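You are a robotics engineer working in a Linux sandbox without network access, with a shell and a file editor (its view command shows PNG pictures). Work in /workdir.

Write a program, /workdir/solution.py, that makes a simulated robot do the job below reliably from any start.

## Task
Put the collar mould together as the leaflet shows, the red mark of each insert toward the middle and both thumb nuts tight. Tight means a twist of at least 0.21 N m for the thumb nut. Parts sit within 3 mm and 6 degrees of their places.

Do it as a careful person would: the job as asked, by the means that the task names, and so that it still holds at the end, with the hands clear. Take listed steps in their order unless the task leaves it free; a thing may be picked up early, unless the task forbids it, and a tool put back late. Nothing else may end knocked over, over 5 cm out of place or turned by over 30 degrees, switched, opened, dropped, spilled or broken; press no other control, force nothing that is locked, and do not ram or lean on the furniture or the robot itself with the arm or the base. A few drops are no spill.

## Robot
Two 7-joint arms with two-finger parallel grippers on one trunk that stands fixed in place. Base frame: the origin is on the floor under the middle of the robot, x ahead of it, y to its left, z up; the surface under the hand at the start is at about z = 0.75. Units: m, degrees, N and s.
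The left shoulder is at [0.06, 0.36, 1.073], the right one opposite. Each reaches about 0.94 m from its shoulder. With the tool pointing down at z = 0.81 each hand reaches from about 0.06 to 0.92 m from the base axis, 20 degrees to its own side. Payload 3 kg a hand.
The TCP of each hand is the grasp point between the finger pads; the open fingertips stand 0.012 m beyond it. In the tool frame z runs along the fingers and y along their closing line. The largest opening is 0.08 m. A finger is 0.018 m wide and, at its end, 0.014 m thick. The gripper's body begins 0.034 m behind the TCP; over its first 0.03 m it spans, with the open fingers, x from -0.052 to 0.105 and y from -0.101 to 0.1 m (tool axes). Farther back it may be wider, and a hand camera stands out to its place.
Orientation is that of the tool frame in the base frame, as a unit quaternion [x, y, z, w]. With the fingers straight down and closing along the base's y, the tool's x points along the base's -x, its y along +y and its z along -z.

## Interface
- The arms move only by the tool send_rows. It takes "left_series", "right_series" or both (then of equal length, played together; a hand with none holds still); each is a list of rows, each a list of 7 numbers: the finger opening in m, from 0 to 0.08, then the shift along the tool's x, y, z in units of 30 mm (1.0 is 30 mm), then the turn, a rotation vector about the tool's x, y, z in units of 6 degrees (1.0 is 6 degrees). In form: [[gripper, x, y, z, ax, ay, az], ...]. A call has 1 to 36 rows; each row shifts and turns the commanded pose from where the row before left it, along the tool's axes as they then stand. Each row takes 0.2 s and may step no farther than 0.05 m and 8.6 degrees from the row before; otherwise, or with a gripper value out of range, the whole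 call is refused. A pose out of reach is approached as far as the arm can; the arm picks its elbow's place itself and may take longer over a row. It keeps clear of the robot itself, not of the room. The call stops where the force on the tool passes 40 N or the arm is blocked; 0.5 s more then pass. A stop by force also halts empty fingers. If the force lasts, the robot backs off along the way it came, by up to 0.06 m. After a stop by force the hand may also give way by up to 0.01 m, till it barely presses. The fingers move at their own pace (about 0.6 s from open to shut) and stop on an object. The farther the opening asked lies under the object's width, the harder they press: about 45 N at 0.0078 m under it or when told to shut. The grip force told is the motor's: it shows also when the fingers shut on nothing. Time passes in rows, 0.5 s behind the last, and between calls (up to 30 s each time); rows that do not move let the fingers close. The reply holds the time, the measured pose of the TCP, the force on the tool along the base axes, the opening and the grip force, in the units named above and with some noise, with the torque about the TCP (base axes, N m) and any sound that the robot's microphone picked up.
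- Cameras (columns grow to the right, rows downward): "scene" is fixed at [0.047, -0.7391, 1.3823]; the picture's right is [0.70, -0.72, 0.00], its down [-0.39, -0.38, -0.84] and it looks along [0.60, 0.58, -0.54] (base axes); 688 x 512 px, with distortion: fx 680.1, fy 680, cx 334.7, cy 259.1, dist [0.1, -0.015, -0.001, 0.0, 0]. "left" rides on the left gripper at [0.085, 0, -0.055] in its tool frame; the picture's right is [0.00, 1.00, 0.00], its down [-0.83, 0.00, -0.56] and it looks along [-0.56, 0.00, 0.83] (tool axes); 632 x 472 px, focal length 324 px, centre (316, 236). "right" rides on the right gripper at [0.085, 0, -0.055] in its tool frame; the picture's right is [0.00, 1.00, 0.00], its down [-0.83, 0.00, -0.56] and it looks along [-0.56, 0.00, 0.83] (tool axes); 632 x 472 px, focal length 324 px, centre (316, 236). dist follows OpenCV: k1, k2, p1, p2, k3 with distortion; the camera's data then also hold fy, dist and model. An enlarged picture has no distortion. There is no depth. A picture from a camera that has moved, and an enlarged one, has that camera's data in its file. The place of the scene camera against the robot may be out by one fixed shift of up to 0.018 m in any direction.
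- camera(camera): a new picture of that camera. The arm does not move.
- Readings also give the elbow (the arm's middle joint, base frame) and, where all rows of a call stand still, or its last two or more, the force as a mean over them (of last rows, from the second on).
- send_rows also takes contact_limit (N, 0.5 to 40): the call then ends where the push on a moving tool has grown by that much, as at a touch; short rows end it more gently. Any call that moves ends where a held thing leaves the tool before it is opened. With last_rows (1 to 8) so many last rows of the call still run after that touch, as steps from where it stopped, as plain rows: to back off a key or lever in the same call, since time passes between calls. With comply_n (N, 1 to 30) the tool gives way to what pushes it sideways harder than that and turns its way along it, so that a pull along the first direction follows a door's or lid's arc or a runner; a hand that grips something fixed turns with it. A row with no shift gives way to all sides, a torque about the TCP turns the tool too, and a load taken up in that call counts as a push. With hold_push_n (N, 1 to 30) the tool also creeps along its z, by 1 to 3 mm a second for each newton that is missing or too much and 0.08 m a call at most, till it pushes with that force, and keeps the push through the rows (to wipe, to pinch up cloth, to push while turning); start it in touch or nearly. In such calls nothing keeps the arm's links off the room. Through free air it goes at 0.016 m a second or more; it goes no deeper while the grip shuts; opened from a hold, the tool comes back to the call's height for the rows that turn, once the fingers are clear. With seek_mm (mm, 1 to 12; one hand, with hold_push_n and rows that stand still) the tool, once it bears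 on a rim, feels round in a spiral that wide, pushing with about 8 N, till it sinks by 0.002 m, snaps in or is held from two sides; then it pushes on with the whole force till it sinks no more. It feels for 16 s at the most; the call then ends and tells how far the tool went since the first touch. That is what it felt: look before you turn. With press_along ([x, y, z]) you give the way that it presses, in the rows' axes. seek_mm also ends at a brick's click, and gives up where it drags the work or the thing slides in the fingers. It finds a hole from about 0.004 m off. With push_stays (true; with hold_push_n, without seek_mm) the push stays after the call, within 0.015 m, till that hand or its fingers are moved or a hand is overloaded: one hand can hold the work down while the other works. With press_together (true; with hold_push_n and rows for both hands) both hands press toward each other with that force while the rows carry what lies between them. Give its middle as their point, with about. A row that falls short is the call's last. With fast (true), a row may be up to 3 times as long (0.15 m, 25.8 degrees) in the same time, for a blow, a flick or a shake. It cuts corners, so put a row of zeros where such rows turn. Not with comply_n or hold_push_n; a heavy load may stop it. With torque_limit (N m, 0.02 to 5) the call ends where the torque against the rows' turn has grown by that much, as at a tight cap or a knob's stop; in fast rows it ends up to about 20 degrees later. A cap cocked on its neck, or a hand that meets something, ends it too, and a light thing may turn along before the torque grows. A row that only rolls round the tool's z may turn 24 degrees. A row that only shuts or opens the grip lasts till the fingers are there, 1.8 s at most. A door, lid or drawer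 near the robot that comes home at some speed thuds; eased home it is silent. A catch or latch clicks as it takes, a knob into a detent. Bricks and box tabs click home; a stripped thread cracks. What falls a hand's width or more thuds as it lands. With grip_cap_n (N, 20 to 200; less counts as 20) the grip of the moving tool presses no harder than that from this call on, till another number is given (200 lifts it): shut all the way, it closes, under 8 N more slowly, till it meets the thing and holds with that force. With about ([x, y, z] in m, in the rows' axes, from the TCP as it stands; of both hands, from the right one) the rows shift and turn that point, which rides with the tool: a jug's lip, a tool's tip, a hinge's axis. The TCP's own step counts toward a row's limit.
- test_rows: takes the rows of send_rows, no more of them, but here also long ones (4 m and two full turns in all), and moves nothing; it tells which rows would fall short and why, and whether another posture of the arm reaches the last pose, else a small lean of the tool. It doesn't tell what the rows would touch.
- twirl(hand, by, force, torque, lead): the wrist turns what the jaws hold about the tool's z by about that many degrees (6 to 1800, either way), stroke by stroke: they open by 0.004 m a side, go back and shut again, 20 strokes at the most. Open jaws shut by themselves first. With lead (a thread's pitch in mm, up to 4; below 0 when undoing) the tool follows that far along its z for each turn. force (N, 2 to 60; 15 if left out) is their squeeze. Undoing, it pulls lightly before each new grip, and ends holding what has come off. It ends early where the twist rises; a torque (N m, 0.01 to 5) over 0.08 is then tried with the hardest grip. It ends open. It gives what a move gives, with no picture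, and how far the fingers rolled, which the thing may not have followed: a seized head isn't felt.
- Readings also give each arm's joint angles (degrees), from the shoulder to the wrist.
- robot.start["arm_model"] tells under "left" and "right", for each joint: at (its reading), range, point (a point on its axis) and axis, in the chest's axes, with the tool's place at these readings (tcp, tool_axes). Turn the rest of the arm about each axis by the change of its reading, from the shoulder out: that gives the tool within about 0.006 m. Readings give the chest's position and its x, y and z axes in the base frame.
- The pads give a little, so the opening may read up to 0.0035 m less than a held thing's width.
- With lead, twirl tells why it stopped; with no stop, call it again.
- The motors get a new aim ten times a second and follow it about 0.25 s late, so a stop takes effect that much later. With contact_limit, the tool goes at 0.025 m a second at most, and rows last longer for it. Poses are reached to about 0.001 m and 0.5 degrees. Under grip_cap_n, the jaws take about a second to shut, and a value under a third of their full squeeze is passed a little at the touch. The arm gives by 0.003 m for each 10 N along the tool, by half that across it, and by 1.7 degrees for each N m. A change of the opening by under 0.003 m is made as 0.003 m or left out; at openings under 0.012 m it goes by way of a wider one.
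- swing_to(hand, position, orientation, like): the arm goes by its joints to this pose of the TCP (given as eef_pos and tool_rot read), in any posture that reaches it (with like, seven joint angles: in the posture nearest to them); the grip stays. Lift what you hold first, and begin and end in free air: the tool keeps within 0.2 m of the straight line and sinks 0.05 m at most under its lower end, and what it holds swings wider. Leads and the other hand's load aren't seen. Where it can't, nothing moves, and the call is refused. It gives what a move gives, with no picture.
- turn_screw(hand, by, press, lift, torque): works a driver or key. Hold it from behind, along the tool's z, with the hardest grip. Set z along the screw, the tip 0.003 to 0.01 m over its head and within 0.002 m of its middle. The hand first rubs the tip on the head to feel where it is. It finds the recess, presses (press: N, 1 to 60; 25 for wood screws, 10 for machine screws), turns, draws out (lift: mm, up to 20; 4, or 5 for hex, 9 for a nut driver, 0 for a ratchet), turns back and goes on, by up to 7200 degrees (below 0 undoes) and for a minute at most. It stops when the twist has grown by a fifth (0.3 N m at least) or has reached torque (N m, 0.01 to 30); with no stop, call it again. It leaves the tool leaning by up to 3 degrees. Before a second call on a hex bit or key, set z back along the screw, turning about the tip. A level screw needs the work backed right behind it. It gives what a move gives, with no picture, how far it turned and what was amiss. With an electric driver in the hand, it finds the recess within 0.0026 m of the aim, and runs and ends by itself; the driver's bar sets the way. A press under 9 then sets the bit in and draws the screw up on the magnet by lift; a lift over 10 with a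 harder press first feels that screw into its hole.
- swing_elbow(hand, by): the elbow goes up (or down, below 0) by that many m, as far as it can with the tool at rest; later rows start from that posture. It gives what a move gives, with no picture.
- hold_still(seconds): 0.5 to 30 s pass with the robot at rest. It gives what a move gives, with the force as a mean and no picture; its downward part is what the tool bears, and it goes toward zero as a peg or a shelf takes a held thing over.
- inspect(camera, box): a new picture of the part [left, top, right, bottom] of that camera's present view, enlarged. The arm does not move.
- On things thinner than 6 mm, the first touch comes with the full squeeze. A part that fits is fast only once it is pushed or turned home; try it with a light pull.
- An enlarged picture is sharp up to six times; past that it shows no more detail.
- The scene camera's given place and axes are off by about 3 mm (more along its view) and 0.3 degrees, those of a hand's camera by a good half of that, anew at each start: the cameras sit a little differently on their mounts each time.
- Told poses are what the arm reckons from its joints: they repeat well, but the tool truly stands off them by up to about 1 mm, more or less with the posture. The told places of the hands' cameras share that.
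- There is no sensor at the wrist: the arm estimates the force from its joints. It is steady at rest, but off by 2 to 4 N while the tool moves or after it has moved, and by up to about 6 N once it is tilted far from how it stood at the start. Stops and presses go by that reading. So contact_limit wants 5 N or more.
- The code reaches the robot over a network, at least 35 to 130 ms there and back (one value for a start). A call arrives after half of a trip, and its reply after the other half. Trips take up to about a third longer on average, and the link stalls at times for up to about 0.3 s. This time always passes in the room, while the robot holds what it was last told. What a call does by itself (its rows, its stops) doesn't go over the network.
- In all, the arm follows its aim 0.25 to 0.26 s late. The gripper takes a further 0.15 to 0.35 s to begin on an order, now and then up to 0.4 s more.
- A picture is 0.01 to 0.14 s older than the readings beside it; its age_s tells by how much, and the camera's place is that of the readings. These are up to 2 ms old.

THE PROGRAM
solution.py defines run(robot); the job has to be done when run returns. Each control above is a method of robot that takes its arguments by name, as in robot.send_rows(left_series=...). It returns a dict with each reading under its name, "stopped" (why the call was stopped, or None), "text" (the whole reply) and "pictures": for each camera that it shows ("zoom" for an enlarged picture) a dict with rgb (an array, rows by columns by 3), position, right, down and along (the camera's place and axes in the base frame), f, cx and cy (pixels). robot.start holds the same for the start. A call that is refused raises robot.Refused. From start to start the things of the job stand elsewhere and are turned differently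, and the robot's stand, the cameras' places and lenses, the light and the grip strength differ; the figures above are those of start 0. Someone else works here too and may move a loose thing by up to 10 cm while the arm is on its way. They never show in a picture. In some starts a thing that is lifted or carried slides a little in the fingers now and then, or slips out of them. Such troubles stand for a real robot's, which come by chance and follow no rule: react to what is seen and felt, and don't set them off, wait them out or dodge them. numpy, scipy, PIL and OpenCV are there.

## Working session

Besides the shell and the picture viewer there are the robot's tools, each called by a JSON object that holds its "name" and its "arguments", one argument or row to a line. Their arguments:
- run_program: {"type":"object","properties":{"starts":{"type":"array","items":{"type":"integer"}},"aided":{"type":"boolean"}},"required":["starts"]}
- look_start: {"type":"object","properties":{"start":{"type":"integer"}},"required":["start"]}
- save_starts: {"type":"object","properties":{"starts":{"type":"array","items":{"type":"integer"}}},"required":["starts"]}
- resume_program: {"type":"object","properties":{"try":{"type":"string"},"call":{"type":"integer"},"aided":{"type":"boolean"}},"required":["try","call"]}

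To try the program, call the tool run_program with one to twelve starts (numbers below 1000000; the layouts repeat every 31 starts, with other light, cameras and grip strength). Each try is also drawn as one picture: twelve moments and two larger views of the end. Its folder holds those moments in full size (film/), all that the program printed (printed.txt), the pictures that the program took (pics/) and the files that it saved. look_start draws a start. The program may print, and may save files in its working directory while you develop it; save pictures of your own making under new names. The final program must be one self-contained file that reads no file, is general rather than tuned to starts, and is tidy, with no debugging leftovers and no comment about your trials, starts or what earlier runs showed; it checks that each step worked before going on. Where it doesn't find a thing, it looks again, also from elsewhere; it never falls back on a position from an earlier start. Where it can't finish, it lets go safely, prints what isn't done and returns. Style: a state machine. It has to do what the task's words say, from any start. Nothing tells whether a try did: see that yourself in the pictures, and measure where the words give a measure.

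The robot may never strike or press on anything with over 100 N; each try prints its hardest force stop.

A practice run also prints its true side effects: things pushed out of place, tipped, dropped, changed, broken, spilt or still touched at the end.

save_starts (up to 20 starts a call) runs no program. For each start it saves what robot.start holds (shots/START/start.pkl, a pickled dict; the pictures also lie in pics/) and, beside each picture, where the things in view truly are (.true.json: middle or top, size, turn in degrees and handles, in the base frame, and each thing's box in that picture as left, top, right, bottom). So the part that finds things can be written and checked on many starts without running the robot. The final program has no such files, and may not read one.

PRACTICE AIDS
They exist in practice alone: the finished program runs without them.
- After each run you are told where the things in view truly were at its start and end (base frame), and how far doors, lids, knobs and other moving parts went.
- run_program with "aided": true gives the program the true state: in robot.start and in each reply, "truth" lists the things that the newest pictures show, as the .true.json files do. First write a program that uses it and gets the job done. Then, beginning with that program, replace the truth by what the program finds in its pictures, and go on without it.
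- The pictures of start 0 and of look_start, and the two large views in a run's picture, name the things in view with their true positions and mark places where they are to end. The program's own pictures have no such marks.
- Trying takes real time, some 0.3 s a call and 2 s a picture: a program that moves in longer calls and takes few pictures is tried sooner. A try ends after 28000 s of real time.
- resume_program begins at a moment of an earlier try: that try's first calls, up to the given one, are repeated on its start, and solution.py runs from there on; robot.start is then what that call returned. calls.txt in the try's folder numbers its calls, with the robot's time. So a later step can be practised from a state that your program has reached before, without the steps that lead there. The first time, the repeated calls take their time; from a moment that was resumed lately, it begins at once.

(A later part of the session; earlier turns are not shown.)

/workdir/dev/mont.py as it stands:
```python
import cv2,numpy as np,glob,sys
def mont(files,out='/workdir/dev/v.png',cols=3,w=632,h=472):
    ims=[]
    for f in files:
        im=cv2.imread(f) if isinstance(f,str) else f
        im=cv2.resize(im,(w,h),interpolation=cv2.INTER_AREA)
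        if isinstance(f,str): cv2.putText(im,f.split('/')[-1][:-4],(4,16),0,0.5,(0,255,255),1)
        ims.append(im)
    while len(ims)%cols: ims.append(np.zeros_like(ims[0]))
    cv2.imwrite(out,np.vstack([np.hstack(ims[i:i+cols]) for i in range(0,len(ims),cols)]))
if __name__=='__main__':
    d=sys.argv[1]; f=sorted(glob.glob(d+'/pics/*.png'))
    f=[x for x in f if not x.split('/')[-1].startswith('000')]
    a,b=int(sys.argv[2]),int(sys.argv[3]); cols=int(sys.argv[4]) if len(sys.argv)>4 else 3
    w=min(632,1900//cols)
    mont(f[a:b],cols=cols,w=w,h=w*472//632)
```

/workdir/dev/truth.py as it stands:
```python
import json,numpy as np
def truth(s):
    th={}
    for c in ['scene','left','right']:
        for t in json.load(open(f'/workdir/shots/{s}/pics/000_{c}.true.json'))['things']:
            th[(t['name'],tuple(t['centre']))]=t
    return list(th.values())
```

```bash
cd /workdir && cat src/d_view.py src/e_search.py; cat dev/dv.py dev/t13.py
```

```text
# ---------------------------------------------------------------- pictures

def sample(image, pixels):
    """Reads an image between its pixels; zero beyond its border."""
    flat = np.clip(np.nan_to_num(pixels, nan=-9), -9, 9999).astype(np.float32).reshape(-1, 2)
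    count = len(flat)
    flat = np.vstack([flat, np.zeros((1000 - count % 1000, 2), np.float32)]).reshape(-1, 1000, 2)
    values = cv2.remap(image, flat, None, cv2.INTER_LINEAR).reshape(-1, *image.shape[2:])
    return values[:count].reshape(*pixels.shape[:-1], *image.shape[2:])


class View:
    """A picture from a hand camera, with what the hand hides of it."""

    def __init__(self, picture, tool, opening, mount=None):
        self.rgb = np.asarray(picture["rgb"])[..., :3].astype(np.float32)
        self.size = np.array(self.rgb.shape[1::-1])
        self.focal = picture["f"]
        self.middle = np.array([picture["cx"], picture["cy"]]) - 0.5
        self.tool, self.opening = tool, opening
        self.cover = Shape().add(fingers(opening), tool, edges=False)
        axes = Rotation.from_matrix(np.column_stack([picture["right"], picture["down"], picture["along"]]))
        told = frame(np.array(picture["position"]) * 1000 - TABLE_ORIGIN, axes.as_matrix())
        self.remount(inverse(tool) @ told if mount is None else mount)
        tone = cv2.GaussianBlur(np.log(self.rgb + 20), (0, 0), 0.9)
        self.slope_u = cv2.Sobel(tone, -1, 1, 0, scale=1 / 8)
        self.slope_v = cv2.Sobel(tone, -1, 0, 1, scale=1 / 8)
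        self.grain = max(0.002, float(np.median(np.linalg.norm(self.slope_u[::4, ::4], axis=2))))

    def remount(self, mount):
        self.mount = mount
        self.camera = self.tool @ mount
        self.eye = self.camera[:3, 3]

    def tints(self):
        """For each tint, the pixels that have it, judged against the colour of the table."""
        tone = np.log(cv2.GaussianBlur(self.rgb, (0, 0), 0.8) + 6)
        low, high = np.percentile(tone[..., 1], (55, 90))
        tone -= np.median(tone[(tone[..., 1] >= low) & (tone[..., 1] <= high)], 0)
        light, red, blue = tone[..., 1], tone[..., 0] - tone[..., 1], tone[..., 2] - tone[..., 1]
        grey = (np.abs(red) < 0.3) & (np.abs(blue) < 0.3)
        return {"brass": (blue < -0.38) & (red < -0.65 * blue), "blue": blue - red > 0.45, "steel": grey,
                "copper": (red > 0.22) & (red > -0.65 * blue) & (blue < -0.08), "black": grey & (light < -0.75)}

    def project(self, points):
        local = (points - self.eye) @ self.camera[:3, :3]
        depth = np.where(local[..., 2:] > 5, local[..., 2:], np.nan)
        return np.nan_to_num(self.middle + self.focal * local[..., :2] / depth, nan=-1e4)

    def on_level(self, pixels, z):
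        """Where the rays through these pixels meet the level z."""
        flat = (np.asarray(pixels, float) - self.middle) / self.focal
        rays = np.concatenate([flat, np.ones_like(flat[..., :1])], -1) @ self.camera[:3, :3].T
        return self.eye + rays * (z - self.eye[2]) / np.minimum(rays[..., 2:], -1e-3)

    def inside(self, pixels, margin=3):
        return np.all((pixels > margin) & (pixels < self.size - 1 - margin), -1)

    def pixel_size(self, point):
        return np.linalg.norm(point - self.eye) / self.focal

    def mask(self, shape, pose=np.eye(4), grown=0):
        """The pixels that a shape covers."""
        image = np.zeros(self.rgb.shape[:2], np.uint8)
        for corners, _ in shape.solids:
            pixels = self.project(apply(pose, corners))
            pixels = pixels[pixels[:, 0] > -1e4]
            if len(pixels) > 2:
                cv2.fillConvexPoly(image, cv2.convexHull(np.clip(pixels, -9e3, 9e3).astype(np.int32)), 1)
        return cv2.dilate(image, np.ones((2 * grown + 1, 2 * grown + 1), np.uint8)) > 0

    def edges(self, shape, pose, covered=True):
        """The shape's visible edge points in the world, with their pixels and picture normals."""
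        points, tangents = shape.seen_from(apply(inverse(pose), self.eye))
        points, tangents = apply(pose, points), tangents @ pose[:3, :3].T
        pixels = self.project(points)
        keep = self.inside(pixels)
        if covered:
            keep[keep] = ~self.cover.hides(points[keep], self.eye, 1.0)
        points, pixels = points[keep], pixels[keep]
        along = unit(self.project(points + 0.2 * tangents[keep]) - pixels)
        return points, pixels, along[:, ::-1] * [-1, 1]

    def edginess(self, pixels, normals):
        """How clearly an edge with that normal passes through each pixel (0 to 1), and its strength."""
        du, dv = sample(self.slope_u, pixels), sample(self.slope_v, pixels)
        nu, nv = normals[..., :1], normals[..., 1:]
        across = ((du * nu + dv * nv) ** 2).sum(-1)
        along = ((du * nv - dv * nu) ** 2).sum(-1)
        clear = np.maximum(across - 3 * along, 0) / (across + along + (3.5 * self.grain) ** 2)
        return clear, np.sqrt(across)

    def nearest_edges(self, pixels, normals, reach):
        """For each pixel, the offset along its normal to the likeliest edge, and how clear that is."""
        steps = np.arange(-np.ceil(reach) - 1, np.ceil(reach) + 1.1, 0.5)
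        clear, strength = self.edginess(pixels[:, None] + steps[:, None] * normals[:, None], normals[:, None])
        before, here, after = strength[:, :-2], strength[:, 1:-1], strength[:, 2:]
        merit = clear[:, 1:-1] * here ** 0.3 * ((here >= before) & (here > after))
        best = np.argmax(merit * np.exp(-(steps[1:-1] / reach) ** 2), 1)
        rows = np.arange(len(pixels))
        before, here, after = before[rows, best], here[rows, best], after[rows, best]
        fine = 0.25 * (before - after) / np.minimum(before - 2 * here + after, -1e-9)
        return steps[best + 1] + np.clip(fine, -0.25, 0.25), clear[rows, best + 1] * (merit[rows, best] > 0)


def fit(views, shape, pose, leeway, reach=2.0, axes=np.eye(3), covered=True):
    """Lays a shape's edges on those of the pictures.

    leeway tells how far the pose may shift along and turn about the axes. Returns the pose and
    the share of the visible edges that were found.
    """
    leeway = np.array(leeway, float) + 1e-6
    change, start, found = np.zeros(6), pose, []
    for share in (1.0, 1.0, 0.7, 0.5, 0.35, 0.25, 0.2, 0.2):
        system, side, found = np.diag(1 / leeway ** 2), -change / leeway ** 2, []
        for view in views:
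            points, pixels, normals = view.edges(shape, pose, covered)
            if len(points) < 6:
                continue
            size = view.pixel_size(points.mean(0))
            window = max(1.5, share * reach / size, 0.6 / size)
            offsets, clear = view.nearest_edges(pixels, normals, window)
            slope = np.stack([((view.project(points + 0.1 * axis) - pixels) * normals).sum(1) * 10
                              for axis in np.eye(3)], 1)
            jacobian = np.hstack([slope @ axes, np.radians(np.cross(points - pose[:3, 3], slope)) @ axes])
            weight = clear / (1 + (offsets / (0.5 * window)) ** 2) ** 2 / (4 * max(1.0, 0.4 / size) ** 2)
            system += jacobian.T @ (jacobian * weight[:, None])
            side += jacobian.T @ (weight * offsets)
            found.append((clear > 0.3) & (np.abs(offsets) < max(1.0, 0.7 / size)))
        change += np.linalg.solve(system, side)
        pose = frame(start[:3, 3] + axes @ change[:3], turn(axes @ change[3:]) @ start[:3, :3])
    found = np.concatenate(found) if found else np.zeros(0)
    return pose, float(found.sum() / max(len(found), 30))


def shifted_best(view, shape, pose, shifts, turns=(UP * 0,), covered=True):
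    """The best of many shifts and turns of a pose, by the edges that each one meets."""
    best, best_merit = pose, -1.0
    for vector in turns:
        trial = frame(pose[:3, 3], turn(vector) @ pose[:3, :3])
        points, _, normals = view.edges(shape, trial, covered)
        if len(points) < 6:
            continue
        every = max(1, len(points) // 150)
        pixels = view.project(points[::every] + shifts[:, None])
        merit = view.edginess(pixels, normals[::every])[0].mean(1)
        if merit.max() > best_merit:
            best, best_merit = at(*shifts[merit.argmax()]) @ trial, merit.max()
    return best


def grid(extent, step):
    line = np.arange(-int(extent / step), int(extent / step) + 1) * step
    return np.array([(x, y, 0.0) for x in line for y in line])


def find_mount(views):
    """The camera's true pose in the tool's frame, from where the open fingers show in its pictures."""
    mounts = []
    for view in views:
        shape = Shape().add(fingers(view.opening), at(*-view.mount[:3, 3]))
        shape.solids = []
        told = view.tool @ at(*view.mount[:3, 3])
        sight = unit(view.tool[:3, 3] - view.eye)
        shifts = np.vstack([grid(7, 0.6) @ view.camera[:3, :3].T + depth * sight for depth in range(-10, 11)])
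        pose = shifted_best(view, shape, told, shifts, covered=False)
        pose, found = fit([view], shape, pose, (3, 3, 3, 0.15, 0.15, 0.15), 1.5, view.tool[:3, :3], covered=False)
        if found > 0.55:
            mounts.append(at(*view.mount[:3, 3]) @ inverse(pose) @ view.camera)
    if not mounts:
        return None
    rotation = Rotation.from_matrix([mount[:3, :3] for mount in mounts]).mean().as_matrix()
    return frame(np.median([mount[:3, 3] for mount in mounts], 0), rotation)



def toward_mark(views, pose):
    """An insert's pose, turned so that its x points to the red mark, and how plain that mark is."""
    patch = np.array([(radius, y, 25.7) for radius in (19.5, 21, 22.5) for y in (-1, 0, 1)])
    redness = np.zeros(6)
    for corner in range(6):
        points, tones = apply(pose @ at(yaw=60 * corner), patch), []
        for view in views:
            pixels = view.project(points)
            seen = view.inside(pixels) & ~view.cover.hides(points, view.eye, 1.0)
            tones += list(np.log(sample(view.rgb, pixels[seen]) + 6) @ [1, -1, 0])
        redness[corner] = np.percentile(tones, 70) if tones else np.nan
    redness = np.nan_to_num(redness, nan=np.nanmin(np.append(redness, 1)))
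    second, first = np.argsort(redness)[-2:]
    return pose @ at(yaw=60 * first), redness[first] - redness[second]


# ---------------------------------------------------------------- finding things

CELL = 2.5
CORNER = np.array([150.0, -700.0])
CELLS = np.stack(np.meshgrid(np.arange(380), np.arange(560), [0], indexing="ij"), -1)[:, :, 0] * CELL + [*CORNER, 0]


class Search:
    """Looks for things in pictures taken from high above the table."""

    def __init__(self, views):
        self.views = views
        self.tints = [view.tints() for view in views]
        self.free = [~view.mask(view.cover, grown=5) for view in views]
        self.things = []

    def note(self, thing):
        self.things.append(thing)
        for view, free, tints in zip(self.views, self.free, self.tints):
            covered = view.mask(thing.shape, thing.pose, grown=2)
            free &= ~(covered & ~tints["black"] if thing.kind is BLOCK else covered)

    def chart(self, kind, levels):
        """These levels from above: the direction of their edges in two layers, and the kind's tint in a third."""
        total, seen = 0.0, 0.0
        for (view, tints, free), z in itertools.product(zip(self.views, self.tints, self.free), levels):
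            layers = sample(np.dstack([view.rgb, tints[kind.tint]]).astype(np.float32), view.project(CELLS + UP * z))
            valid = sample(free.astype(np.float32), view.project(CELLS + UP * z)) > 0.9
            tone = np.log(layers[..., :3] + 20)
            dx, dy = cv2.Sobel(tone, -1, 0, 1, scale=1 / 8), cv2.Sobel(tone, -1, 1, 0, scale=1 / 8)
            energy = (dx * dx + dy * dy).sum(2) + 0.04 ** 2
            edges = np.dstack([(dx * dx - dy * dy).sum(2), (2 * dx * dy).sum(2)]) / energy[..., None]
            edges *= cv2.erode(valid.astype(np.float32), np.ones((3, 3)))[..., None]
            total, seen = total + np.dstack([edges, (layers[..., 3] - 0.5) * valid]), seen + valid
        return (total / np.maximum(seen, len(levels))[..., None]).astype(np.float32)

    def likeness(self, kind):
        """For each cell, how well the kind's top face matches there, and at which yaw."""
        radius = np.linalg.norm(kind.face, axis=1).max()
        small = radius < 10
        half = int(radius / CELL) + (6 if small else 2)
        levels = (5, 20, 36) if kind is GUIDE_PIN else (kind.top,)
        chart = np.pad(self.chart(kind, levels), ((half, half), (half, half), (0, 0)))
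        on_top = np.abs(kind.shape.points[:, 2] - kind.top) < 0.5
        yaws = [0] if small or not kind.period else np.arange(0, kind.period, 200 / half)
        maps = []
        for yaw in yaws:
            pattern = np.zeros((2 * half + 1, 2 * half + 1, 3), np.float32)
            face = np.zeros(pattern.shape[:2], np.uint8)
            outline = apply(at(yaw=yaw), lifted(kind.face, 0))[:, 1::-1] / CELL + half
            cv2.fillConvexPoly(face, np.round(outline).astype(np.int32), 1)
            if small:
                around = 1 - cv2.dilate(face, np.ones((7, 7), np.uint8))
                pattern[..., 2] = face / face.sum() - around / around.sum()
            else:
                pattern[..., 2] = face / face.sum() * (0.1 if kind.tint == "steel" else 0.6)
                cells = np.round(apply(at(yaw=yaw), kind.shape.points[on_top]) / CELL).astype(int) + half
                x, y, _ = apply(at(yaw=yaw), kind.shape.tangents[on_top]).T
                normals = np.column_stack([y * y - x * x, -2 * x * y, 0 * x])
                np.add.at(pattern, (cells[:, 0], cells[:, 1]), normals / len(x))
            maps.append(cv2.matchTemplate(chart, pattern, cv2.TM_CCORR))
        return np.max(maps, 0), np.array(yaws)[np.argmax(maps, 0)]

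    def tinted(self, kind, pose):
        """The share of the top face that has the kind's tint."""
        points = apply(pose, lifted(np.vstack([kind.face * share for share in (0.6, 0.75, 0.9)]), kind.top))
        hits = [sample(np.dstack([tints[kind.tint] & free, free]).astype(np.float32), view.project(points))
                for view, tints, free in zip(self.views, self.tints, self.free)]
        tinted, seen = np.vstack(hits).sum(0)
        return tinted / max(seen, len(points) / 2)

    def settle(self, kind, shape, guess):
        """Fits a shape near a guess. Returns the pose and the share of its edges found."""
        shape = among(shape, guess, self.things)
        view = max(self.views, key=lambda v: len(v.edges(shape, guess)[0]) / v.pixel_size(guess[:3, 3]))
        if kind is LEAFLET:
            guesses = [guess @ at(*PRINTED_BUSH, 0, yaw) @ at(*np.negative(PRINTED_BUSH)) for yaw in range(-24, 25, 3)]
            guess = max(guesses, key=lambda pose: view.edginess(*view.edges(shape, pose)[1:])[0].sum())
        pose = shifted_best(view, shape, guess, grid(2 if kind is CORE_PIN else 5, 1), small_turns(kind, 1))
        pose, share = fit(self.views, shape, pose, resting(kind), 3)
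        pose = at(*pose[:2, 3], guess[2, 3], yaw_of(pose))
        return toward_mark(self.views, pose)[0] if kind is INSERT else pose, share

    def guesses(self, kind, count):
        if kind is CORE_PIN:
            for block, side, x in itertools.product(of_kind(self.things, BLOCK), (-1, 1), CORE_HOLES):
                yield block.pose @ at(side * x, 0, 4), 0.5
            return
        likeness, yaws = self.likeness(kind)
        offset = at(yaw=-90) @ at(*np.negative(PRINTED_BUSH)) if kind is LEAFLET else np.eye(4)
        for _ in range(count + (6 if kind is LEAFLET else 3)):
            cell = np.unravel_index(likeness.argmax(), likeness.shape)
            if likeness[cell] > 0.3:
                yield at(*CELLS[cell], yaws[cell]) @ offset, likeness[cell]
            likeness[np.linalg.norm(CELLS - CELLS[cell], axis=2) < max(20, np.ptp(kind.face[:, 1]))] = 0

    def find(self, kind, count, shape, earlier=()):
        """Finds up to that many things of a kind, trying their earlier poses too."""
        found = []
        for guess, likeness in [*self.guesses(kind, count), *((pose, 0.5) for pose in earlier)] if count else ():
            if kind is BASE and earlier and guess[:3, 0] @ earlier[0][:3, 0] < 0:
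                guess = guess @ at(yaw=180)
            pose, share = self.settle(kind, shape, guess)
            if share > kind.doubt and (kind in (LEAFLET, CORE_PIN) or self.tinted(kind, pose) > 0.6):
                found.append((share + likeness, Thing(kind, pose, shape)))
        for _, thing in sorted(found, key=lambda entry: -entry[0]):
            same = of_kind(self.things, kind)
            if len(same) < count and all(span(thing.place, other.place) > kind.width for other in same):
                self.note(thing)


def resting(kind):
    """How far a fit may shift and turn a thing that stands on the table."""
    return 2, 2, 0.6, 0.1, 0.1, 3 if kind.period else 0


def small_turns(kind, count):
    """Turns about the vertical that move a thing's rim by a few millimetres each."""
    step = 150 / np.linalg.norm(kind.face, axis=1).max()
    return [UP * step * k for k in range(-count, count + 1)] if kind.period and kind is not LEAFLET else [UP * 0]


def locate(views, thing, others):
    """The pose of a thing in pictures from near by, or None if it is not about where it was."""
    shape = among(thing.shape, thing.pose, others)
    pose = shifted_best(views[0], shape, thing.pose, grid(7, 0.7), small_turns(thing.kind, 2))
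    pose, share = fit(views, shape, pose, resting(thing.kind), 2)
    return pose if share > 0.7 * thing.kind.doubt + 0.05 else None


def locate_held(views, kind, hold):
    """The pose, in the tool's frame, of a thing between the fingers, or None if it cannot be made out."""
    tool = views[0].tool
    axes, leeway = tool[:3, :3], np.array([2, 0.4, 1, 0.7, 3, 1.0 if kind.period else 0])
    best, best_share = fit(views, kind.shape, tool @ hold, leeway, 3, axes)
    if best_share < 0.7:
        shifts = grid(16, 1)[:, [0, 2, 1]] @ axes.T
        turns = [axes[:, 1] * angle for angle in range(-30, 31, 2 if kind is PLATE else 5)]
        turns += small_turns(kind, 4) if kind is INSERT else []
        pose = shifted_best(views[-1], kind.shape, tool @ hold, shifts, turns)
        for _ in range(3):
            pose, share = fit(views, kind.shape, pose, leeway * (3, 1, 6, 1, 2, 3), 2, axes)
        if share > best_share + 0.06:
            best, best_share = pose, share
    return inverse(tool) @ best if best_share > 0.7 * kind.doubt + 0.05 else None
import glob,pickle,json,sys,os
src=''.join(open(f).read() for f in sorted(glob.glob('/workdir/src/[a-z]_*.py')))
DBG=[]
exec(compile(src,'sol','exec'))
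from mont import mont
def mkview(t,opening=80.,mount=None):
    return View(t[1],frame(t[2]*1000-TABLE_ORIGIN,t[3]),opening,mount)
def startview(s,side):
    r=pickle.load(open(f'/workdir/shots/{s}/start.pkl','rb'))
    return View(r['pictures'][side],frame(np.array(r[side+'_eef_pos'])*1000-TABLE_ORIGIN,Rotation.from_quat(r[side+'_tool_rot']).as_matrix()),r[side+'_opening']*1000)
def rect(v,pose,xr,yr,s=10,gain=1.5,g=5):
    xs=np.arange(xr[0],xr[1],1/s); ys=np.arange(yr[1],yr[0],-1/s)
    X=np.stack(np.broadcast_arrays(xs[None,:],ys[:,None],0.),-1)
    im=np.clip(sample(v.rgb,v.project(apply(pose,X)))*gain,0,255).astype(np.uint8)[:,:,::-1].copy()
    for x in np.arange(np.ceil(xr[0]/g)*g,xr[1],g):
        u=int(round((x-xr[0])*s))
        if x%max(2*g,10 if s<10 else 0)==0: cv2.putText(im,'%d'%x,(u-8,12),0,.4,(0,255,255))
        for y in np.arange(np.ceil(yr[0]/g)*g,yr[1],g):
            w=int(round((yr[1]-y)*s)); cv2.circle(im,(u,w),1,(0,255,255),-1)
            if u<g*s and y%(2*g)==0: cv2.putText(im,'%d'%y,(2,w+4),0,.4,(0,255,255))
    return im
def overlay(v,items,k=1,gain=1.4,covered=True):
    im=cv2.resize(np.clip(v.rgb*gain,0,255).astype(np.uint8)[:,:,::-1],None,fx=k,fy=k,interpolation=cv2.INTER_CUBIC)
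    for shape,pose in items:
        for u in v.edges(shape,pose,covered)[1]:
            cv2.circle(im,tuple(np.round(((u+.5)*k-.5)*16).astype(int)),14,(0,255,0),-1,cv2.LINE_AA,4)
    return im
def stack(ims,cols):
    h=max(i.shape[0] for i in ims); w=max(i.shape[1] for i in ims)
    ims=[np.pad(i,((0,h-i.shape[0]),(0,w-i.shape[1]),(0,0))) for i in ims]
    while len(ims)%cols: ims.append(ims[0]*0)
    cv2.imwrite('/workdir/dev/v.png',np.vstack([np.hstack(ims[i:i+cols]) for i in range(0,len(ims),cols)]))
from scipy.optimize import least_squares
def refine(make,par,data,iters=4,window=.9,fixed=(),sig=3.):
    """data: list of (views,pose,leeway,axes,covered,args); jointly adjusts the shape's numbers and the poses"""
    par=dict(par); keys=[k for k in par if k not in fixed]; poses=[d[1] for d in data]; p0=dict(par)
    for it in range(iters):
        H=np.eye(len(keys))/sig**2; b=np.array([p0[k]-par[k] for k in keys])/sig**2; fr=[]
        for n,(views,start,lee,axes,cov,args) in enumerate(data):
            sh=make(par,*args); poses[n],q=fit(views,sh,poses[n],lee,1.2,axes,cov); pose=poses[n]; fr.append(q)
            alts=[make({**par,k:par[k]+.01},*args) for k in keys]
            Js=[];Ks=[];os_=[];ws=[]
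            for v in views:
                eye=apply(inverse(pose),v.eye)
                def allpts(s):
                    t=Shape(); t.points,t.tangents,t.sunken,t.stems=s.points,s.tangents,s.sunken,s.stems; return t.seen_from(eye)
                P,T=allpts(sh); sunk=np.r_[sh.sunken,np.zeros(len(P)-len(sh.sunken),bool)]
                vis=sunk|~sh.hides(P,eye,-.4); W=apply(pose,P); px=v.project(W); vis&=v.inside(px)
                if cov: vis&=~v.cover.hides(W,v.eye,1.)
                if vis.sum()<6: continue
                W=W[vis]; px=px[vis]; nr=unit(v.project(W+.2*T[vis]@pose[:3,:3].T)-px)[:,::-1]*[-1,1]
                size=v.pixel_size(W.mean(0)); win=max(1.5,window/size); o,c=v.nearest_edges(px,nr,win)
                sl=np.stack([((v.project(W+.1*a)-px)*nr).sum(1)*10 for a in np.eye(3)],1)
                Js.append(np.hstack([sl@axes,np.radians(np.cross(W-pose[:3,3],sl))@axes]))
                K=[]
                for a in alts:
                    Q=allpts(a)[0]
                    K.append(((v.project(apply(pose,Q[vis]))-px)*nr).sum(1)*100 if len(Q)==len(P) else np.zeros(len(px)))
                Ks.append(np.stack(K,1)); os_.append(o); ws.append(c/(1+(o/(.5*win))**2)**2/(4*max(1,.4/size)**2))
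            if not Js: continue
            J=np.vstack(Js);K=np.vstack(Ks);o=np.concatenate(os_);w=np.concatenate(ws)
            lee=np.array(lee,float)+1e-6; A=J.T@(J*w[:,None])+np.diag(1/lee**2); B=J.T@(K*w[:,None])
            ch=np.r_[axes.T@(pose[:3,3]-start[:3,3]),axes.T@turn_vector(pose[:3,:3]@start[:3,:3].T)]
            H+=K.T@(K*w[:,None])-B.T@np.linalg.solve(A,B); b+=K.T@(w*o)-B.T@np.linalg.solve(A,J.T@(w*o)-ch/lee**2)
        d=np.linalg.solve(H,b)
        for k,x in zip(keys,d): par[k]+=float(np.clip(x,-.7,.7))
        print({k:round(x,2) for k,x in par.items()},'found %.2f min %.2f'%(np.mean(fr),np.min(fr)))
    return par,poses
np.set_printoptions(precision=2,suppress=True,linewidth=200)
def side_of(t): return t[1].get('camera') or None
def tpose(t):
    return at(t['centre'][0]*1000,t['centre'][1]*1000,round(t['foot_top_z'][0]*1000-750),t['yaw'])
_M={}
def mount_of(s,side):
    if (s,side) not in _M: _M[s,side]=find_mount([startview(s,side)])
    return _M[s,side]
def best_side(t,s):
    """which hand took this stored picture"""
    v=mkview(t); return v
KIND={'mould base':'base','cavity insert':'insert','core pin':'core pin','guide pin':'guide pin','cover plate':'plate','sprue bush':'bush','thumb nut':'nut','pin block':'block','leaflet':'leaflet'}
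def tp(t): return tpose(t)@at(0,-96,0) if t['name']=='leaflet' else tpose(t)
def load_surveys():
    out=[]
    for s,ms,T in pickle.load(open('/workdir/dev/sv.pkl','rb')):
        S=pickle.load(open(f'/workdir/runs/009_start{s}/sh.pkl','rb'))
        out.append((s,[mkview(t,80,m) for t,m in zip(S,ms)],T))
    return out
from dv import *
from truth import truth
import time,plot
TB=pickle.load(open('table.pkl','rb'))
SVT={s-31:T for s,m,T in pickle.load(open('sv.pkl','rb'))}
K={k.name:k for k in KINDS}
def world(s):
    T=SVT.get(s) if s in SVT and s not in (2,4) else truth(s); th=[Thing(K[t['name']],tp(t),K[t['name']].shape) for t in T if t['name'] in K]
    if not of_kind(th,BLOCK):
        a,b=sorted(of_kind(th,CORE_PIN),key=lambda t:-t.place[1]); d=unit(b.place-a.place)
        th.append(Thing(BLOCK,at(*(a.place+84.5*d)[:2],0,np.degrees(np.arctan2(d[1],d[0]))),BLOCK.shape))
    if not of_kind(th,LEAFLET):
        b=of_kind(th,BASE)[0]; x=apply(b.pose,lifted(BASE.face,0))[:,0].max()+22
        x=max([x]+[t.place[0]+35 for t in th if abs(t.place[1]-b.place[1]+100)<225])
        th.append(Thing(LEAFLET,at(x,b.place[1]-100,0,-90),LEAFLET.shape))
    return th
def room_of(th):
    P=np.vstack([apply(t.pose,t.shape.corners()) for t in th if t.kind is not LEAFLET])[:,:2]
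    return np.array([P.min(0),P.max(0)])
def sim(s,th=None):
    th=th or world(s); room=room_of(th); seats=leaflet_steps(); base=of_kind(th,BASE)[0]; out=[]; t0=time.time()
    P=Planner(th,room); goal=P.best_base_pose(seats); out.append('%.0fs shift %s %d'%(time.time()-t0,(goal[:2,3]-base.place[:2]).round(),round(wrap(yaw_of(goal)-yaw_of(base.pose)))))
    def nm(l): return '%s%s:%.1f'%(l.side[0].upper(),'' if abs(l.grasp[2,2])>.99 else '~%d'%np.degrees(np.arccos(-l.grasp[2,2])).round(),l.cost)
    while np.abs(goal-base.pose).max()>.01:
        L=P.toward_base_pose(goal,seats)
        if not L: out.append('NOWAY'); break
        out.append('mv-'+L[0].thing.kind.name[:3]+' '+nm(L[0])); L[0].thing.pose=L[0].goal
    for seat in seats:
        for k in range(3):
            L=P.toward_seat(seat)
            if not L: out.append('FAIL '+seat.kind.name); break
            l=L[0]
            if l.cost>2.5: out.append(('' if l.seat else 'relay-')+seat.kind.name[:3]+' '+nm(l))
            if l.seat: th.remove(l.thing); base.shape=Shape().add(base.shape,np.eye(4)).add(seat.kind.shape,seat.offset); break
            l.thing.pose=l.goal
    print(s,'%.0fs'%(time.time()-t0),', '.join(out),flush=True)
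if __name__=='__main__':
    for s in map(int,sys.argv[1:]) if sys.argv[1:] else range(31): sim(s)
```

```bash
cd /workdir && head -c 5000 runs/015_start8/log.txt
```

```text
SURVEY t=0 call None
  #1 1.7 l send_5  (499.7 160.0 325.2 y0.2 t19.8) o80.0 F[-1  2 -1] T0.09 el[137 330 639]  {"left joints allow a turn about the tool's z of": [220.0, -90.0]}
  #2 2.7 l hold_0 {'seconds': 0.5} (500.1 159.8 324.9 y0.4 t20.0) o80.0 F[-1  1 -1] T0.10 el[138 329 639]  
  #4 4.5 r send_3  (499.8 -159.9 325.2 y0.1 t19.9) o80.0 F[-2  0  0] T-0.13 el[ 137 -330  639]  {"right joints allow a turn about the tool's z of": [90.0, -220.0]}
  #5 5.5 r hold_0 {'seconds': 0.5} (500.0 -160.2 325.3 y0.1 t20.0) o80.0 F[-2  0  0] T-0.04 el[ 137 -330  639]  
  #7 9.9 l send_6  (704.3 328.0 326.1 y-0.2 t7.8) o80.0 F[ 1  1 -1] T-0.21 el[255 352 585]  {"left joints allow a turn about the tool's z of": [220.0, -120.0]}
  #8 11.0 l hold_0 {'seconds': 0.5} (704.3 328.1 326.1 y-0.2 t7.8) o80.0 F[ 1  1 -1] T-0.21 el[255 352 584]  
  #10 13.6 r send_7  (704.8 -340.7 325.6 y-0.4 t8.0) o80.0 F[-1  1  1] T-0.06 el[ 256 -353  584]  {"right joints allow a turn about the tool's z of": [120.0, -220.0]}
  #11 14.6 r hold_0 {'seconds': 0.5} (704.5 -340.6 325.1 y-0.3 t8.0) o80.0 F[-1  1  1] T0.02 el[ 256 -353  584]  
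  #13 24.3 l send_10  (733.6 39.3 324.7 y-0.2 t8.1) o80.0 F[1 0 0] T-0.08 el[339 237 440]  {"left joints allow a turn about the tool's z of": [0.0, 0.0]}
  #14 25.3 l hold_0 {'seconds': 0.5} (733.7 40.0 323.9 y-0.2 t8.1) o80.0 F[0 0 0] T-0.08 el[340 237 438]  
  #16 27.6 r send_5  (734.7 -430.0 325.9 y0.2 t8.0) o80.0 F[-2  1  0] T-0.06 el[ 286 -377  558]  {"right joints allow a turn about the tool's z of": [130.0, -210.0]}
  #17 28.7 r hold_0 {'seconds': 0.5} (734.5 -429.7 325.0 y0.2 t7.9) o80.0 F[-2  0 -1] T-0.05 el[ 286 -377  558]  
  things ['moul(744.1 -20.2 0.0 y17.1 t0.0)', 'pin (825.7 -330.3 0.0 y95.7 t0.0)', 'leaf(909.4 -25.2 0.0 y-93.5 t0.0)', 'cove(654.0 235.9 0.0 y86.4 t0.0)', 'cavi(751.7 146.7 0.0 y173.5 t0.0)', 'cavi(820.4 366.5 0.0 y-130.9 t0.0)', 'thum(753.6 -175.6 0.0 y-0.0 t0.0)', 'thum(679.8 -233.4 0.0 y-0.0 t0.0)', 'spru(807.2 -172.3 0.0 y0.0 t0.0)', 'guid(745.3 -322.0 0.0 y0.0 t0.0)', 'guid(646.4 -311.4 0.0 y-0.0 t0.0)', 'core(821.5 -285.5 4.0 y95.7 t0.0)', 'core(817.4 -246.4 4.0 y95.7 t0.0)']
  mounts [array([ 85.7,  -0.8, -56.1]), array([ 83.6,  -1. , -55.7])]
CHOOSE t=29 call 18
  #19 40.8 l send_13  (390.7 368.7 401.6 y0.2 t0.2) o80.0 F[0 0 0] T0.02 el[-90 392 611]  {"left joints allow a turn about the tool's z of": [270.0, -180.0]}
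  #20 test {'every row is in reach': ''}
  #21 test {'every row is in reach': ''}
  leg mould base right cost 0.3 grasp (744.1 -20.2 44.0 y17.1 t0.0) goal (699.1 -50.2 0.0 y77.1 t0.0) table
APPROACH t=41 call 21
  #22 43.6 r send_11  (744.9 -18.9 90.6 y16.8 t0.1) o29.6 F[-1 -2 -1] T-0.08 el[ 341 -232  431]  {"right joints allow a turn about the tool's z of": [120.0, -240.0]}
  #23 44.7 r hold_0 {'seconds': 0.5} (744.8 -19.1 90.5 y16.8 t0.3) o29.6 F[-1 -2 -1] T-0.09 el[ 341 -233  432]  
    fit v[12, 13] n522 (745.4 -20.6 -1.1 y17.1 t0.0) moved [ 0.5  0.3 -1.1] share 0.95
GRASP t=45 call 25
  #26 46.2 r send_4  (745.1 -20.3 47.0 y17.2 t0.4) o29.6 F[0 0 1] T0.08 el[ 348 -229  406]  {"right joints allow a turn about the tool's z of": [120.0, -230.0]}
  #27 47.0 r send_1 {'contact_limit': 9} (746.0 -21.1 43.3 y17.4 t0.5) o29.6 F[1 1 1] T0.10 el[ 347 -229  407]  {"right joints allow a turn about the tool's z of": [120.0, -240.0]}
  #28 48.1 r send_1  (745.8 -20.7 43.4 y17.1 t0.5) o16.0 F[1 2 2] T-0.02 el[ 347 -229  407]  {"right joints allow a turn about the tool's z of": [120.0, -240.0]}
SLIDE t=48 call 28
  #29 51.6 r send_30  (725.3 -33.2 42.2 y43.4 t0.2) o0.0 F[ 0 -2  0] T-0.15 el[ 346 -247  433] stopped in row 14 (right hand): the held thing left the tool; the commanded pose is now the measured one {"right joints allow a turn about the tool's z of": [150.0, -210.0], 'stopped in row 14 (right hand)': 'the held thing left the tool; the commanded pose is now the measured one'}
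PRINT slide: the right hand did not get through: stopped in row 14 (right hand): the held thing left the tool; the commanded pose is now the measured one
RECOVER t=52 call 29
  #30 52.6 r send_1  (725.3 -33.2 42.2 y43.3 t0.2) o14.0 F[ 0 -1  0] T-0.08 el[ 346 -247  433]  {"right joints allow a turn about the tool's z of": [150.0, -210.0]}
SURVEY t=53 call 30
  #31 55.7 l send_9  (704.5 161.3 323.7 y0.1 t8.3) o80.0 F[0 0 0] T-0.13 el[275 298 561]  {"left joints allow a turn about the tool's z of": [240.0, -110.0]}
  #32 56.8 l hold_0 {'seconds': 0.5} (704.5 161.3 323.8 y0.1 t8.3) o80.0 F[0 0 0] T-0.13 el[275 298 561]  
  #34 58.1 r send_1  (725.2 -33.2 55.5 y43.3 t0.3) o79.6 F[-1 -1  1] T-0.09 el[ 343 -248  441]  {"right joints allow a turn about the tool's z of": [150.0, -210.0]}
  #35 60.0 r send_7  (705.5 -159.2 324.4 y0.0 t7.9) o79.6 F[-1 -1  0] T0.02 el[ 276 -301  561]  {"right joints allow a turn about the tool's z of": [110.0, -240.0]}
  #36 61.0 r hold_0 {'seconds': 0.5} (705.8 -159.6 325.0 y0.0 t8.1) o79.6 F[-1 -2 -1] T0.04 el[ 277 -301  560]  
  #38 64.1 l send_4  (704.2 330.6 325.5 y
```

{"name": "run_program", "arguments": {
  "starts": [0]
}}

```text
start 0: the program ran to its end; ended at 375 s after 244 calls; force stops 0; side effects: none; picture: runs/016_start0/film.png
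truly, at the start (base frame, m): mould base middle [0.618, -0.022, 0.785], turned -171.0 degrees; cavity insert middle [0.708, 0.147, 0.763], turned -9.0 degrees; core pin middle [0.574, -0.211, 0.774], turned -67.0 degrees; guide pin middle [0.652, -0.431, 0.77], turned 163.0 degrees; cavity insert middle [0.631, 0.192, 0.763], turned 97.0 degrees; core pin middle [0.59, -0.246, 0.774], turned -67.0 degrees; guide pin middle [0.73, -0.332, 0.77], turned 75.0 degrees; cover plate middle [0.522, 0.239, 0.756], turned -98.0 degrees; sprue bush middle [0.617, -0.54, 0.761], turned -39.0 degrees; thumb nut middle [0.493, -0.287, 0.759], turned 87.0 degrees; thumb nut middle [0.603, -0.449, 0.759], turned -137.0 degrees; pin block middle [0.607, -0.288, 0.758], turned -67.0 degrees; leaflet middle [0.865, -0.107, 0.883], turned -91.0 degrees
truly, at the end (base frame, m): mould base middle [0.621, -0.034, 0.785], turned -172.0 degrees; cavity insert middle [0.585, -0.039, 0.779], turned 8.0 degrees; core pin middle [0.586, -0.039, 0.786], turned -67.0 degrees; guide pin middle [0.548, -0.043, 0.787], turned 155.0 degrees; cavity insert middle [0.657, -0.028, 0.779], turned -172.0 degrees; core pin middle [0.657, -0.028, 0.786], turned -68.0 degrees; guide pin middle [0.694, -0.023, 0.786], turned 68.0 degrees; cover plate middle [0.617, -0.025, 0.819], turned -167.0 degrees; sprue bush middle [0.617, -0.54, 0.761], turned -39.0 degrees; thumb nut middle [0.493, -0.287, 0.759], turned 87.0 degrees; thumb nut middle [0.603, -0.449, 0.759], turned -137.0 degrees
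cavity insert in place
cavity insert in place
core pin in place
core pin in place
guide pin in place
guide pin in place
carry: the left hand did not get through: stopped in row 2 (left hand): the held thing left the tool; the commanded pose is now the measured one
not found: mould base, leaflet, cover plate
finish: the left hand did not get through: stopped in row 9 (left hand): the arm was blocked; the commanded pose is now the measured one
not found: mould base, cover plate
not done: cover plate, sprue bush, thumb nut, thumb nut, tightening a nut, tightening a nut
t=376
```

```bash
cd /workdir && sed -i 's/if not a.startswith((.left_., .right_., .chest.)) and/if not a.startswith(("left", "right", "chest", "stopped")) and/' dev/z_dev.py && grep -n "startswith" dev/z_dev.py; cat > dev/lg.sh <<'E'
#!/bin/bash
# lg.sh run [from] [to]
sed -E 's/ \{"(left|right) joints allow[^}]*\}//; s/\{.seconds.: 0.5\} //; s/; the commanded pose is now the measured one//' /workdir/runs/$1*/log.txt | sed -n "${2:-1},${3:-\$}p" | cut -c1-${W:-170}
E
chmod +x dev/lg.sh; dev/lg.sh 016 | grep -v hold_0 | sed -n 1,75p
```

```text
21:            ex = {a: r[a] for a in r if not a.startswith(("left", "right", "chest", "stopped")) and a not in ('stopped', 'text', 'time', 'truth', 'pictures')}
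SURVEY t=0 call None
  #1 1.2 l send_3  (500.5 160.0 325.0 y-0.1 t20.0) o79.9 F[ 0 -2  1] T-0.21 el[137 330 639] 
  #4 5.4 r send_7  (500.1 -160.8 324.9 y0.3 t19.9) o79.9 F[ 0 -1  0] T-0.40 el[ 137 -330  639] 
  #7 9.9 l send_5  (578.0 330.9 325.6 y0.0 t8.0) o79.9 F[ 0  0 -1] T-0.26 el[140 356 640] 
  #10 13.8 r send_5  (577.4 -338.5 325.4 y-0.2 t8.1) o79.9 F[ 2 -1  0] T-0.39 el[ 139 -357  640] 
  things ['moul(618.8 -21.1 0.0 y9.0 t0.0)', 'pin (608.6 -287.6 0.0 y113.3 t0.0)', 'leaf(771.2 -103.4 0.0 y-90.9 t0.0)', 'cove(521.6 240.4 0.0 y82.5 t0.0)', 'cavi(630.8 1
  mounts [array([ 85.9,  -2.5, -54.7]), array([ 85.6,   0.2, -53.8])]
CHOOSE t=15 call 12
  #13 24.7 r send_5  (390.6 -370.5 399.7 y-0.1 t0.1) o79.9 F[0 0 1] T-0.36 el[ -89 -346  613] 
  #14 test {'every row is in reach': ''}
  #15 test {'every row is in reach': ''}
  leg cavity insert left cost 0.2 grasp (707.8 148.1 28.0 y-10.0 t0.0) goal (582.9 -26.8 16.0 y9.0 t0.0) seat
APPROACH t=25 call 15
  #16 27.0 l send_8  (708.4 148.4 73.7 y-9.9 t0.4) o59.9 F[0 0 0] T-0.12 el[320 278 504] 
    fit v[8, 9] n366 (708.7 147.1 0.0 y-9.7 t0.0) moved [ 0.2 -0.2  0. ] share 0.89
    mark -10 plain 0.82
GRASP t=28 call 19
  #20 29.6 l send_3  (709.0 147.1 43.6 y-9.9 t0.1) o59.9 F[ 0 -1  0] T0.05 el[329 276 488] 
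  #21 30.9 l send_4 {'contact_limit': 9} (708.5 146.8 27.9 y-9.9 t0.1) o59.9 F[ 1 -1 -1] T0.12 el[334 274 479] 
  #22 32.5 l send_1  (708.6 147.0 27.9 y-9.5 t0.2) o43.7 F[ 0 -2 -2] T-0.08 el[334 274 479] 
CARRY t=32 call 22
  #23 33.7 l send_3  (708.3 147.1 81.7 y-9.5 t0.4) o43.7 F[ 0 -1 -5] T-0.18 el[317 279 508] 
  #24 35.3 l send_5  (583.3 -26.2 82.7 y8.7 t0.3) o43.7 F[ 0 -1 -5] T-0.08 el[263 210 531] 
AIM t=35 call 24
    fit v[10, 11] n366 (583.1 -26.9 54.9 y9.6 t0.3) moved [0.5 0.  0.5] share 0.95
    fit v[10] n522 (618.1 -21.3 -0.4 y9.0 t0.0) moved [ 0.  -0.2 -0.4] share 0.91
  hold [-0.5 -0.  27.5] axis [-0.4 -0.1] target (582.3 -27.0 15.6 y9.0 t0.0) tool (581.6 -27.0 43.1 y8.4 t0.4)
LOWER t=36 call 27
  #28 37.3 l send_1  (582.2 -26.1 82.6 y8.6 t0.6) o43.7 F[-1 -2 -3] T-0.08 el[262 211 532] 
  #29 38.2 l send_2  (581.7 -27.9 61.6 y8.1 t0.6) o43.7 F[-2  0 -5] T-0.12 el[268 205 521] 
  #30 39.6 l send_6 {'contact_limit': 8} (582.0 -27.2 57.1 y8.3 t0.7) o43.7 F[ 2  1 -4] T-0.13 el[270 204 519] stopped in row 4 (left hand): the force on the tool changed
  #31 47.2 l send_5 {'hold_push_n': 10, 'seek_mm': 3} (583.1 -26.6 43.8 y8.6 t0.2) o43.7 F[ 0 -2 -3] T0.22 el[275 201 511] stopped in row 5 (left hand): it sank and bears
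RELEASE t=47 call 31
  #32 48.3 l send_1  (583.2 -26.6 43.9 y8.6 t0.3) o59.9 F[ 0 -2  0] T0.25 el[275 201 511] 
  #33 49.9 l send_5  (583.6 -26.0 88.3 y8.6 t0.3) o59.9 F[ 1 -1 -1] T0.02 el[261 212 533] 
CHECK t=50 call 33
    fit v[12] n522 (618.5 -20.9 -0.2 y9.0 t0.0) moved [ 0.3  0.4 -0.2] share 0.90
    fit v[12, 13] n366 (582.6 -26.6 17.2 y8.6 t0.7) moved [-0.  -0.   1.3] share 0.88
    mark 9 plain 0.70
PRINT cavity insert in place
CHOOSE t=51 call 36
  #37 test {'every row is in reach': ''}
  #38 test {'every row is in reach': ''}
  leg cavity insert left cost 0.3 grasp (630.8 193.0 28.0 y-83.0 t0.0) goal (654.3 -15.2 16.0 y-171.0 t0.0) seat
APPROACH t=51 call 38
  #39 54.3 l send_12  (630.4 192.4 72.7 y-83.4 t0.3) o59.9 F[ 1 -1 -2] T-0.01 el[290 335 554] 
    fit v[14, 15] n366 (631.0 191.9 -0.5 y97.1 t0.0) moved [ 0.3 -0.4 -0.5] share 0.91
    mark 97 plain 0.42
GRASP t=55 call 42
  #43 56.7 l send_3  (631.1 191.4 43.2 y-82.6 t0.2) o59.9 F[-1 -1  0] T0.03 el[304 331 538] 
  #44 58.1 l send_4 {'contact_limit': 9} (631.0 192.0 26.9 y-82.7 t0.1) o59.9 F[-2 -1 -1] T0.07 el[312 330 529] 
  #45 59.7 l send_1  (631.0 192.0 27.0 y-83.1 t0.3) o43.7 F[-1 -2 -1] T-0.09 el[312 330 528] 
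CARRY t=60 call 45
  #46 61.0 l send_3  (631.0 191.8 82.6 y-83.1 t0.1) o43.7 F[-1  1 -2] T0.04 el[285 335 558] 
  #47 64.0 l send_12  (654.9 -15.5 81.5 y8.9 t0.3) o43.7 F[ 0  0 -4] T-0.19 el[296 211 493] 
AIM t=64 call 47
    fit v[16, 17] n366 (655.1 -15.0 54.5 y-170.7 t0.4) moved [0.4 0.  0.7] share 0.93
    fit v[16] n888 (618.9 -21.4 0.2 y9.1 t0.0) moved [-0.2  0.3  0.2] share 0.88
  hold [-0.4 -0.  26.8] axis [-0.3 -0. ] target (654.8 -15.6 16.1 y-170.9 t0.0) tool (654.2 -15.7 42.9 y8.8 t0.3)
LOWER t=65 call 50
  #51 66.0 l send_1  (654.4 -15.1 81.2 y8.9 t0.5) o43.7 F[-1  0 -3] T-0.11 el[295 210 493] 
  #52 67.0 l send_2  (653.6 -16.1 62.2 y8.9 t0.5) o43.7 F[ 1 -1 -4] T0.09 el[300 207 483] 
  #53 68.9 l send_6 {'contact_limit': 8} (654.5 -15.3 43.4 y8.7 t0.3) o43.7 F[ 0  0 -3] T0.04 el[306 205 471] stopped in row 6 (left hand): the force on the tool changed 
RELEASE t=69 call 53
  #54 70.0 l send_1  (654.6 -15.6 43.6 y8.7 t0.3) o59.9 F[ 0 -1  0] T0.05 el[305 204 472] 
  #55 71.5 l send_5  (654.4 -15.8 88.5 y8.7 t0.2) o59.9 F[ 0  0 -1] T-0.25 el[294 211 495] 
CHECK t=72 call 55
    fit v[18] n888 (618.7 -21.3 0.0 y9.0 t0.1) moved [0.4 0.1 0. ] share 0.87
    fit v[18, 19] n366 (653.7 -15.8 17.0 y-171.0 t1.0) moved [-0.8 -0.2  1. ] share 0.87
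    mark -171 plain 0.89
PRINT cavity insert in place
CHOOSE t=73 call 58
  #59 76.3 l send_13  (388.5 370.1 398.4 y0.2 t0.5) o59.9 F[ 0  0 -1] T-0.16 el[-91 419 607] 
  #60 test {'every row is in reach': ''}
  #61 test {'every row is in reach': ''}
```

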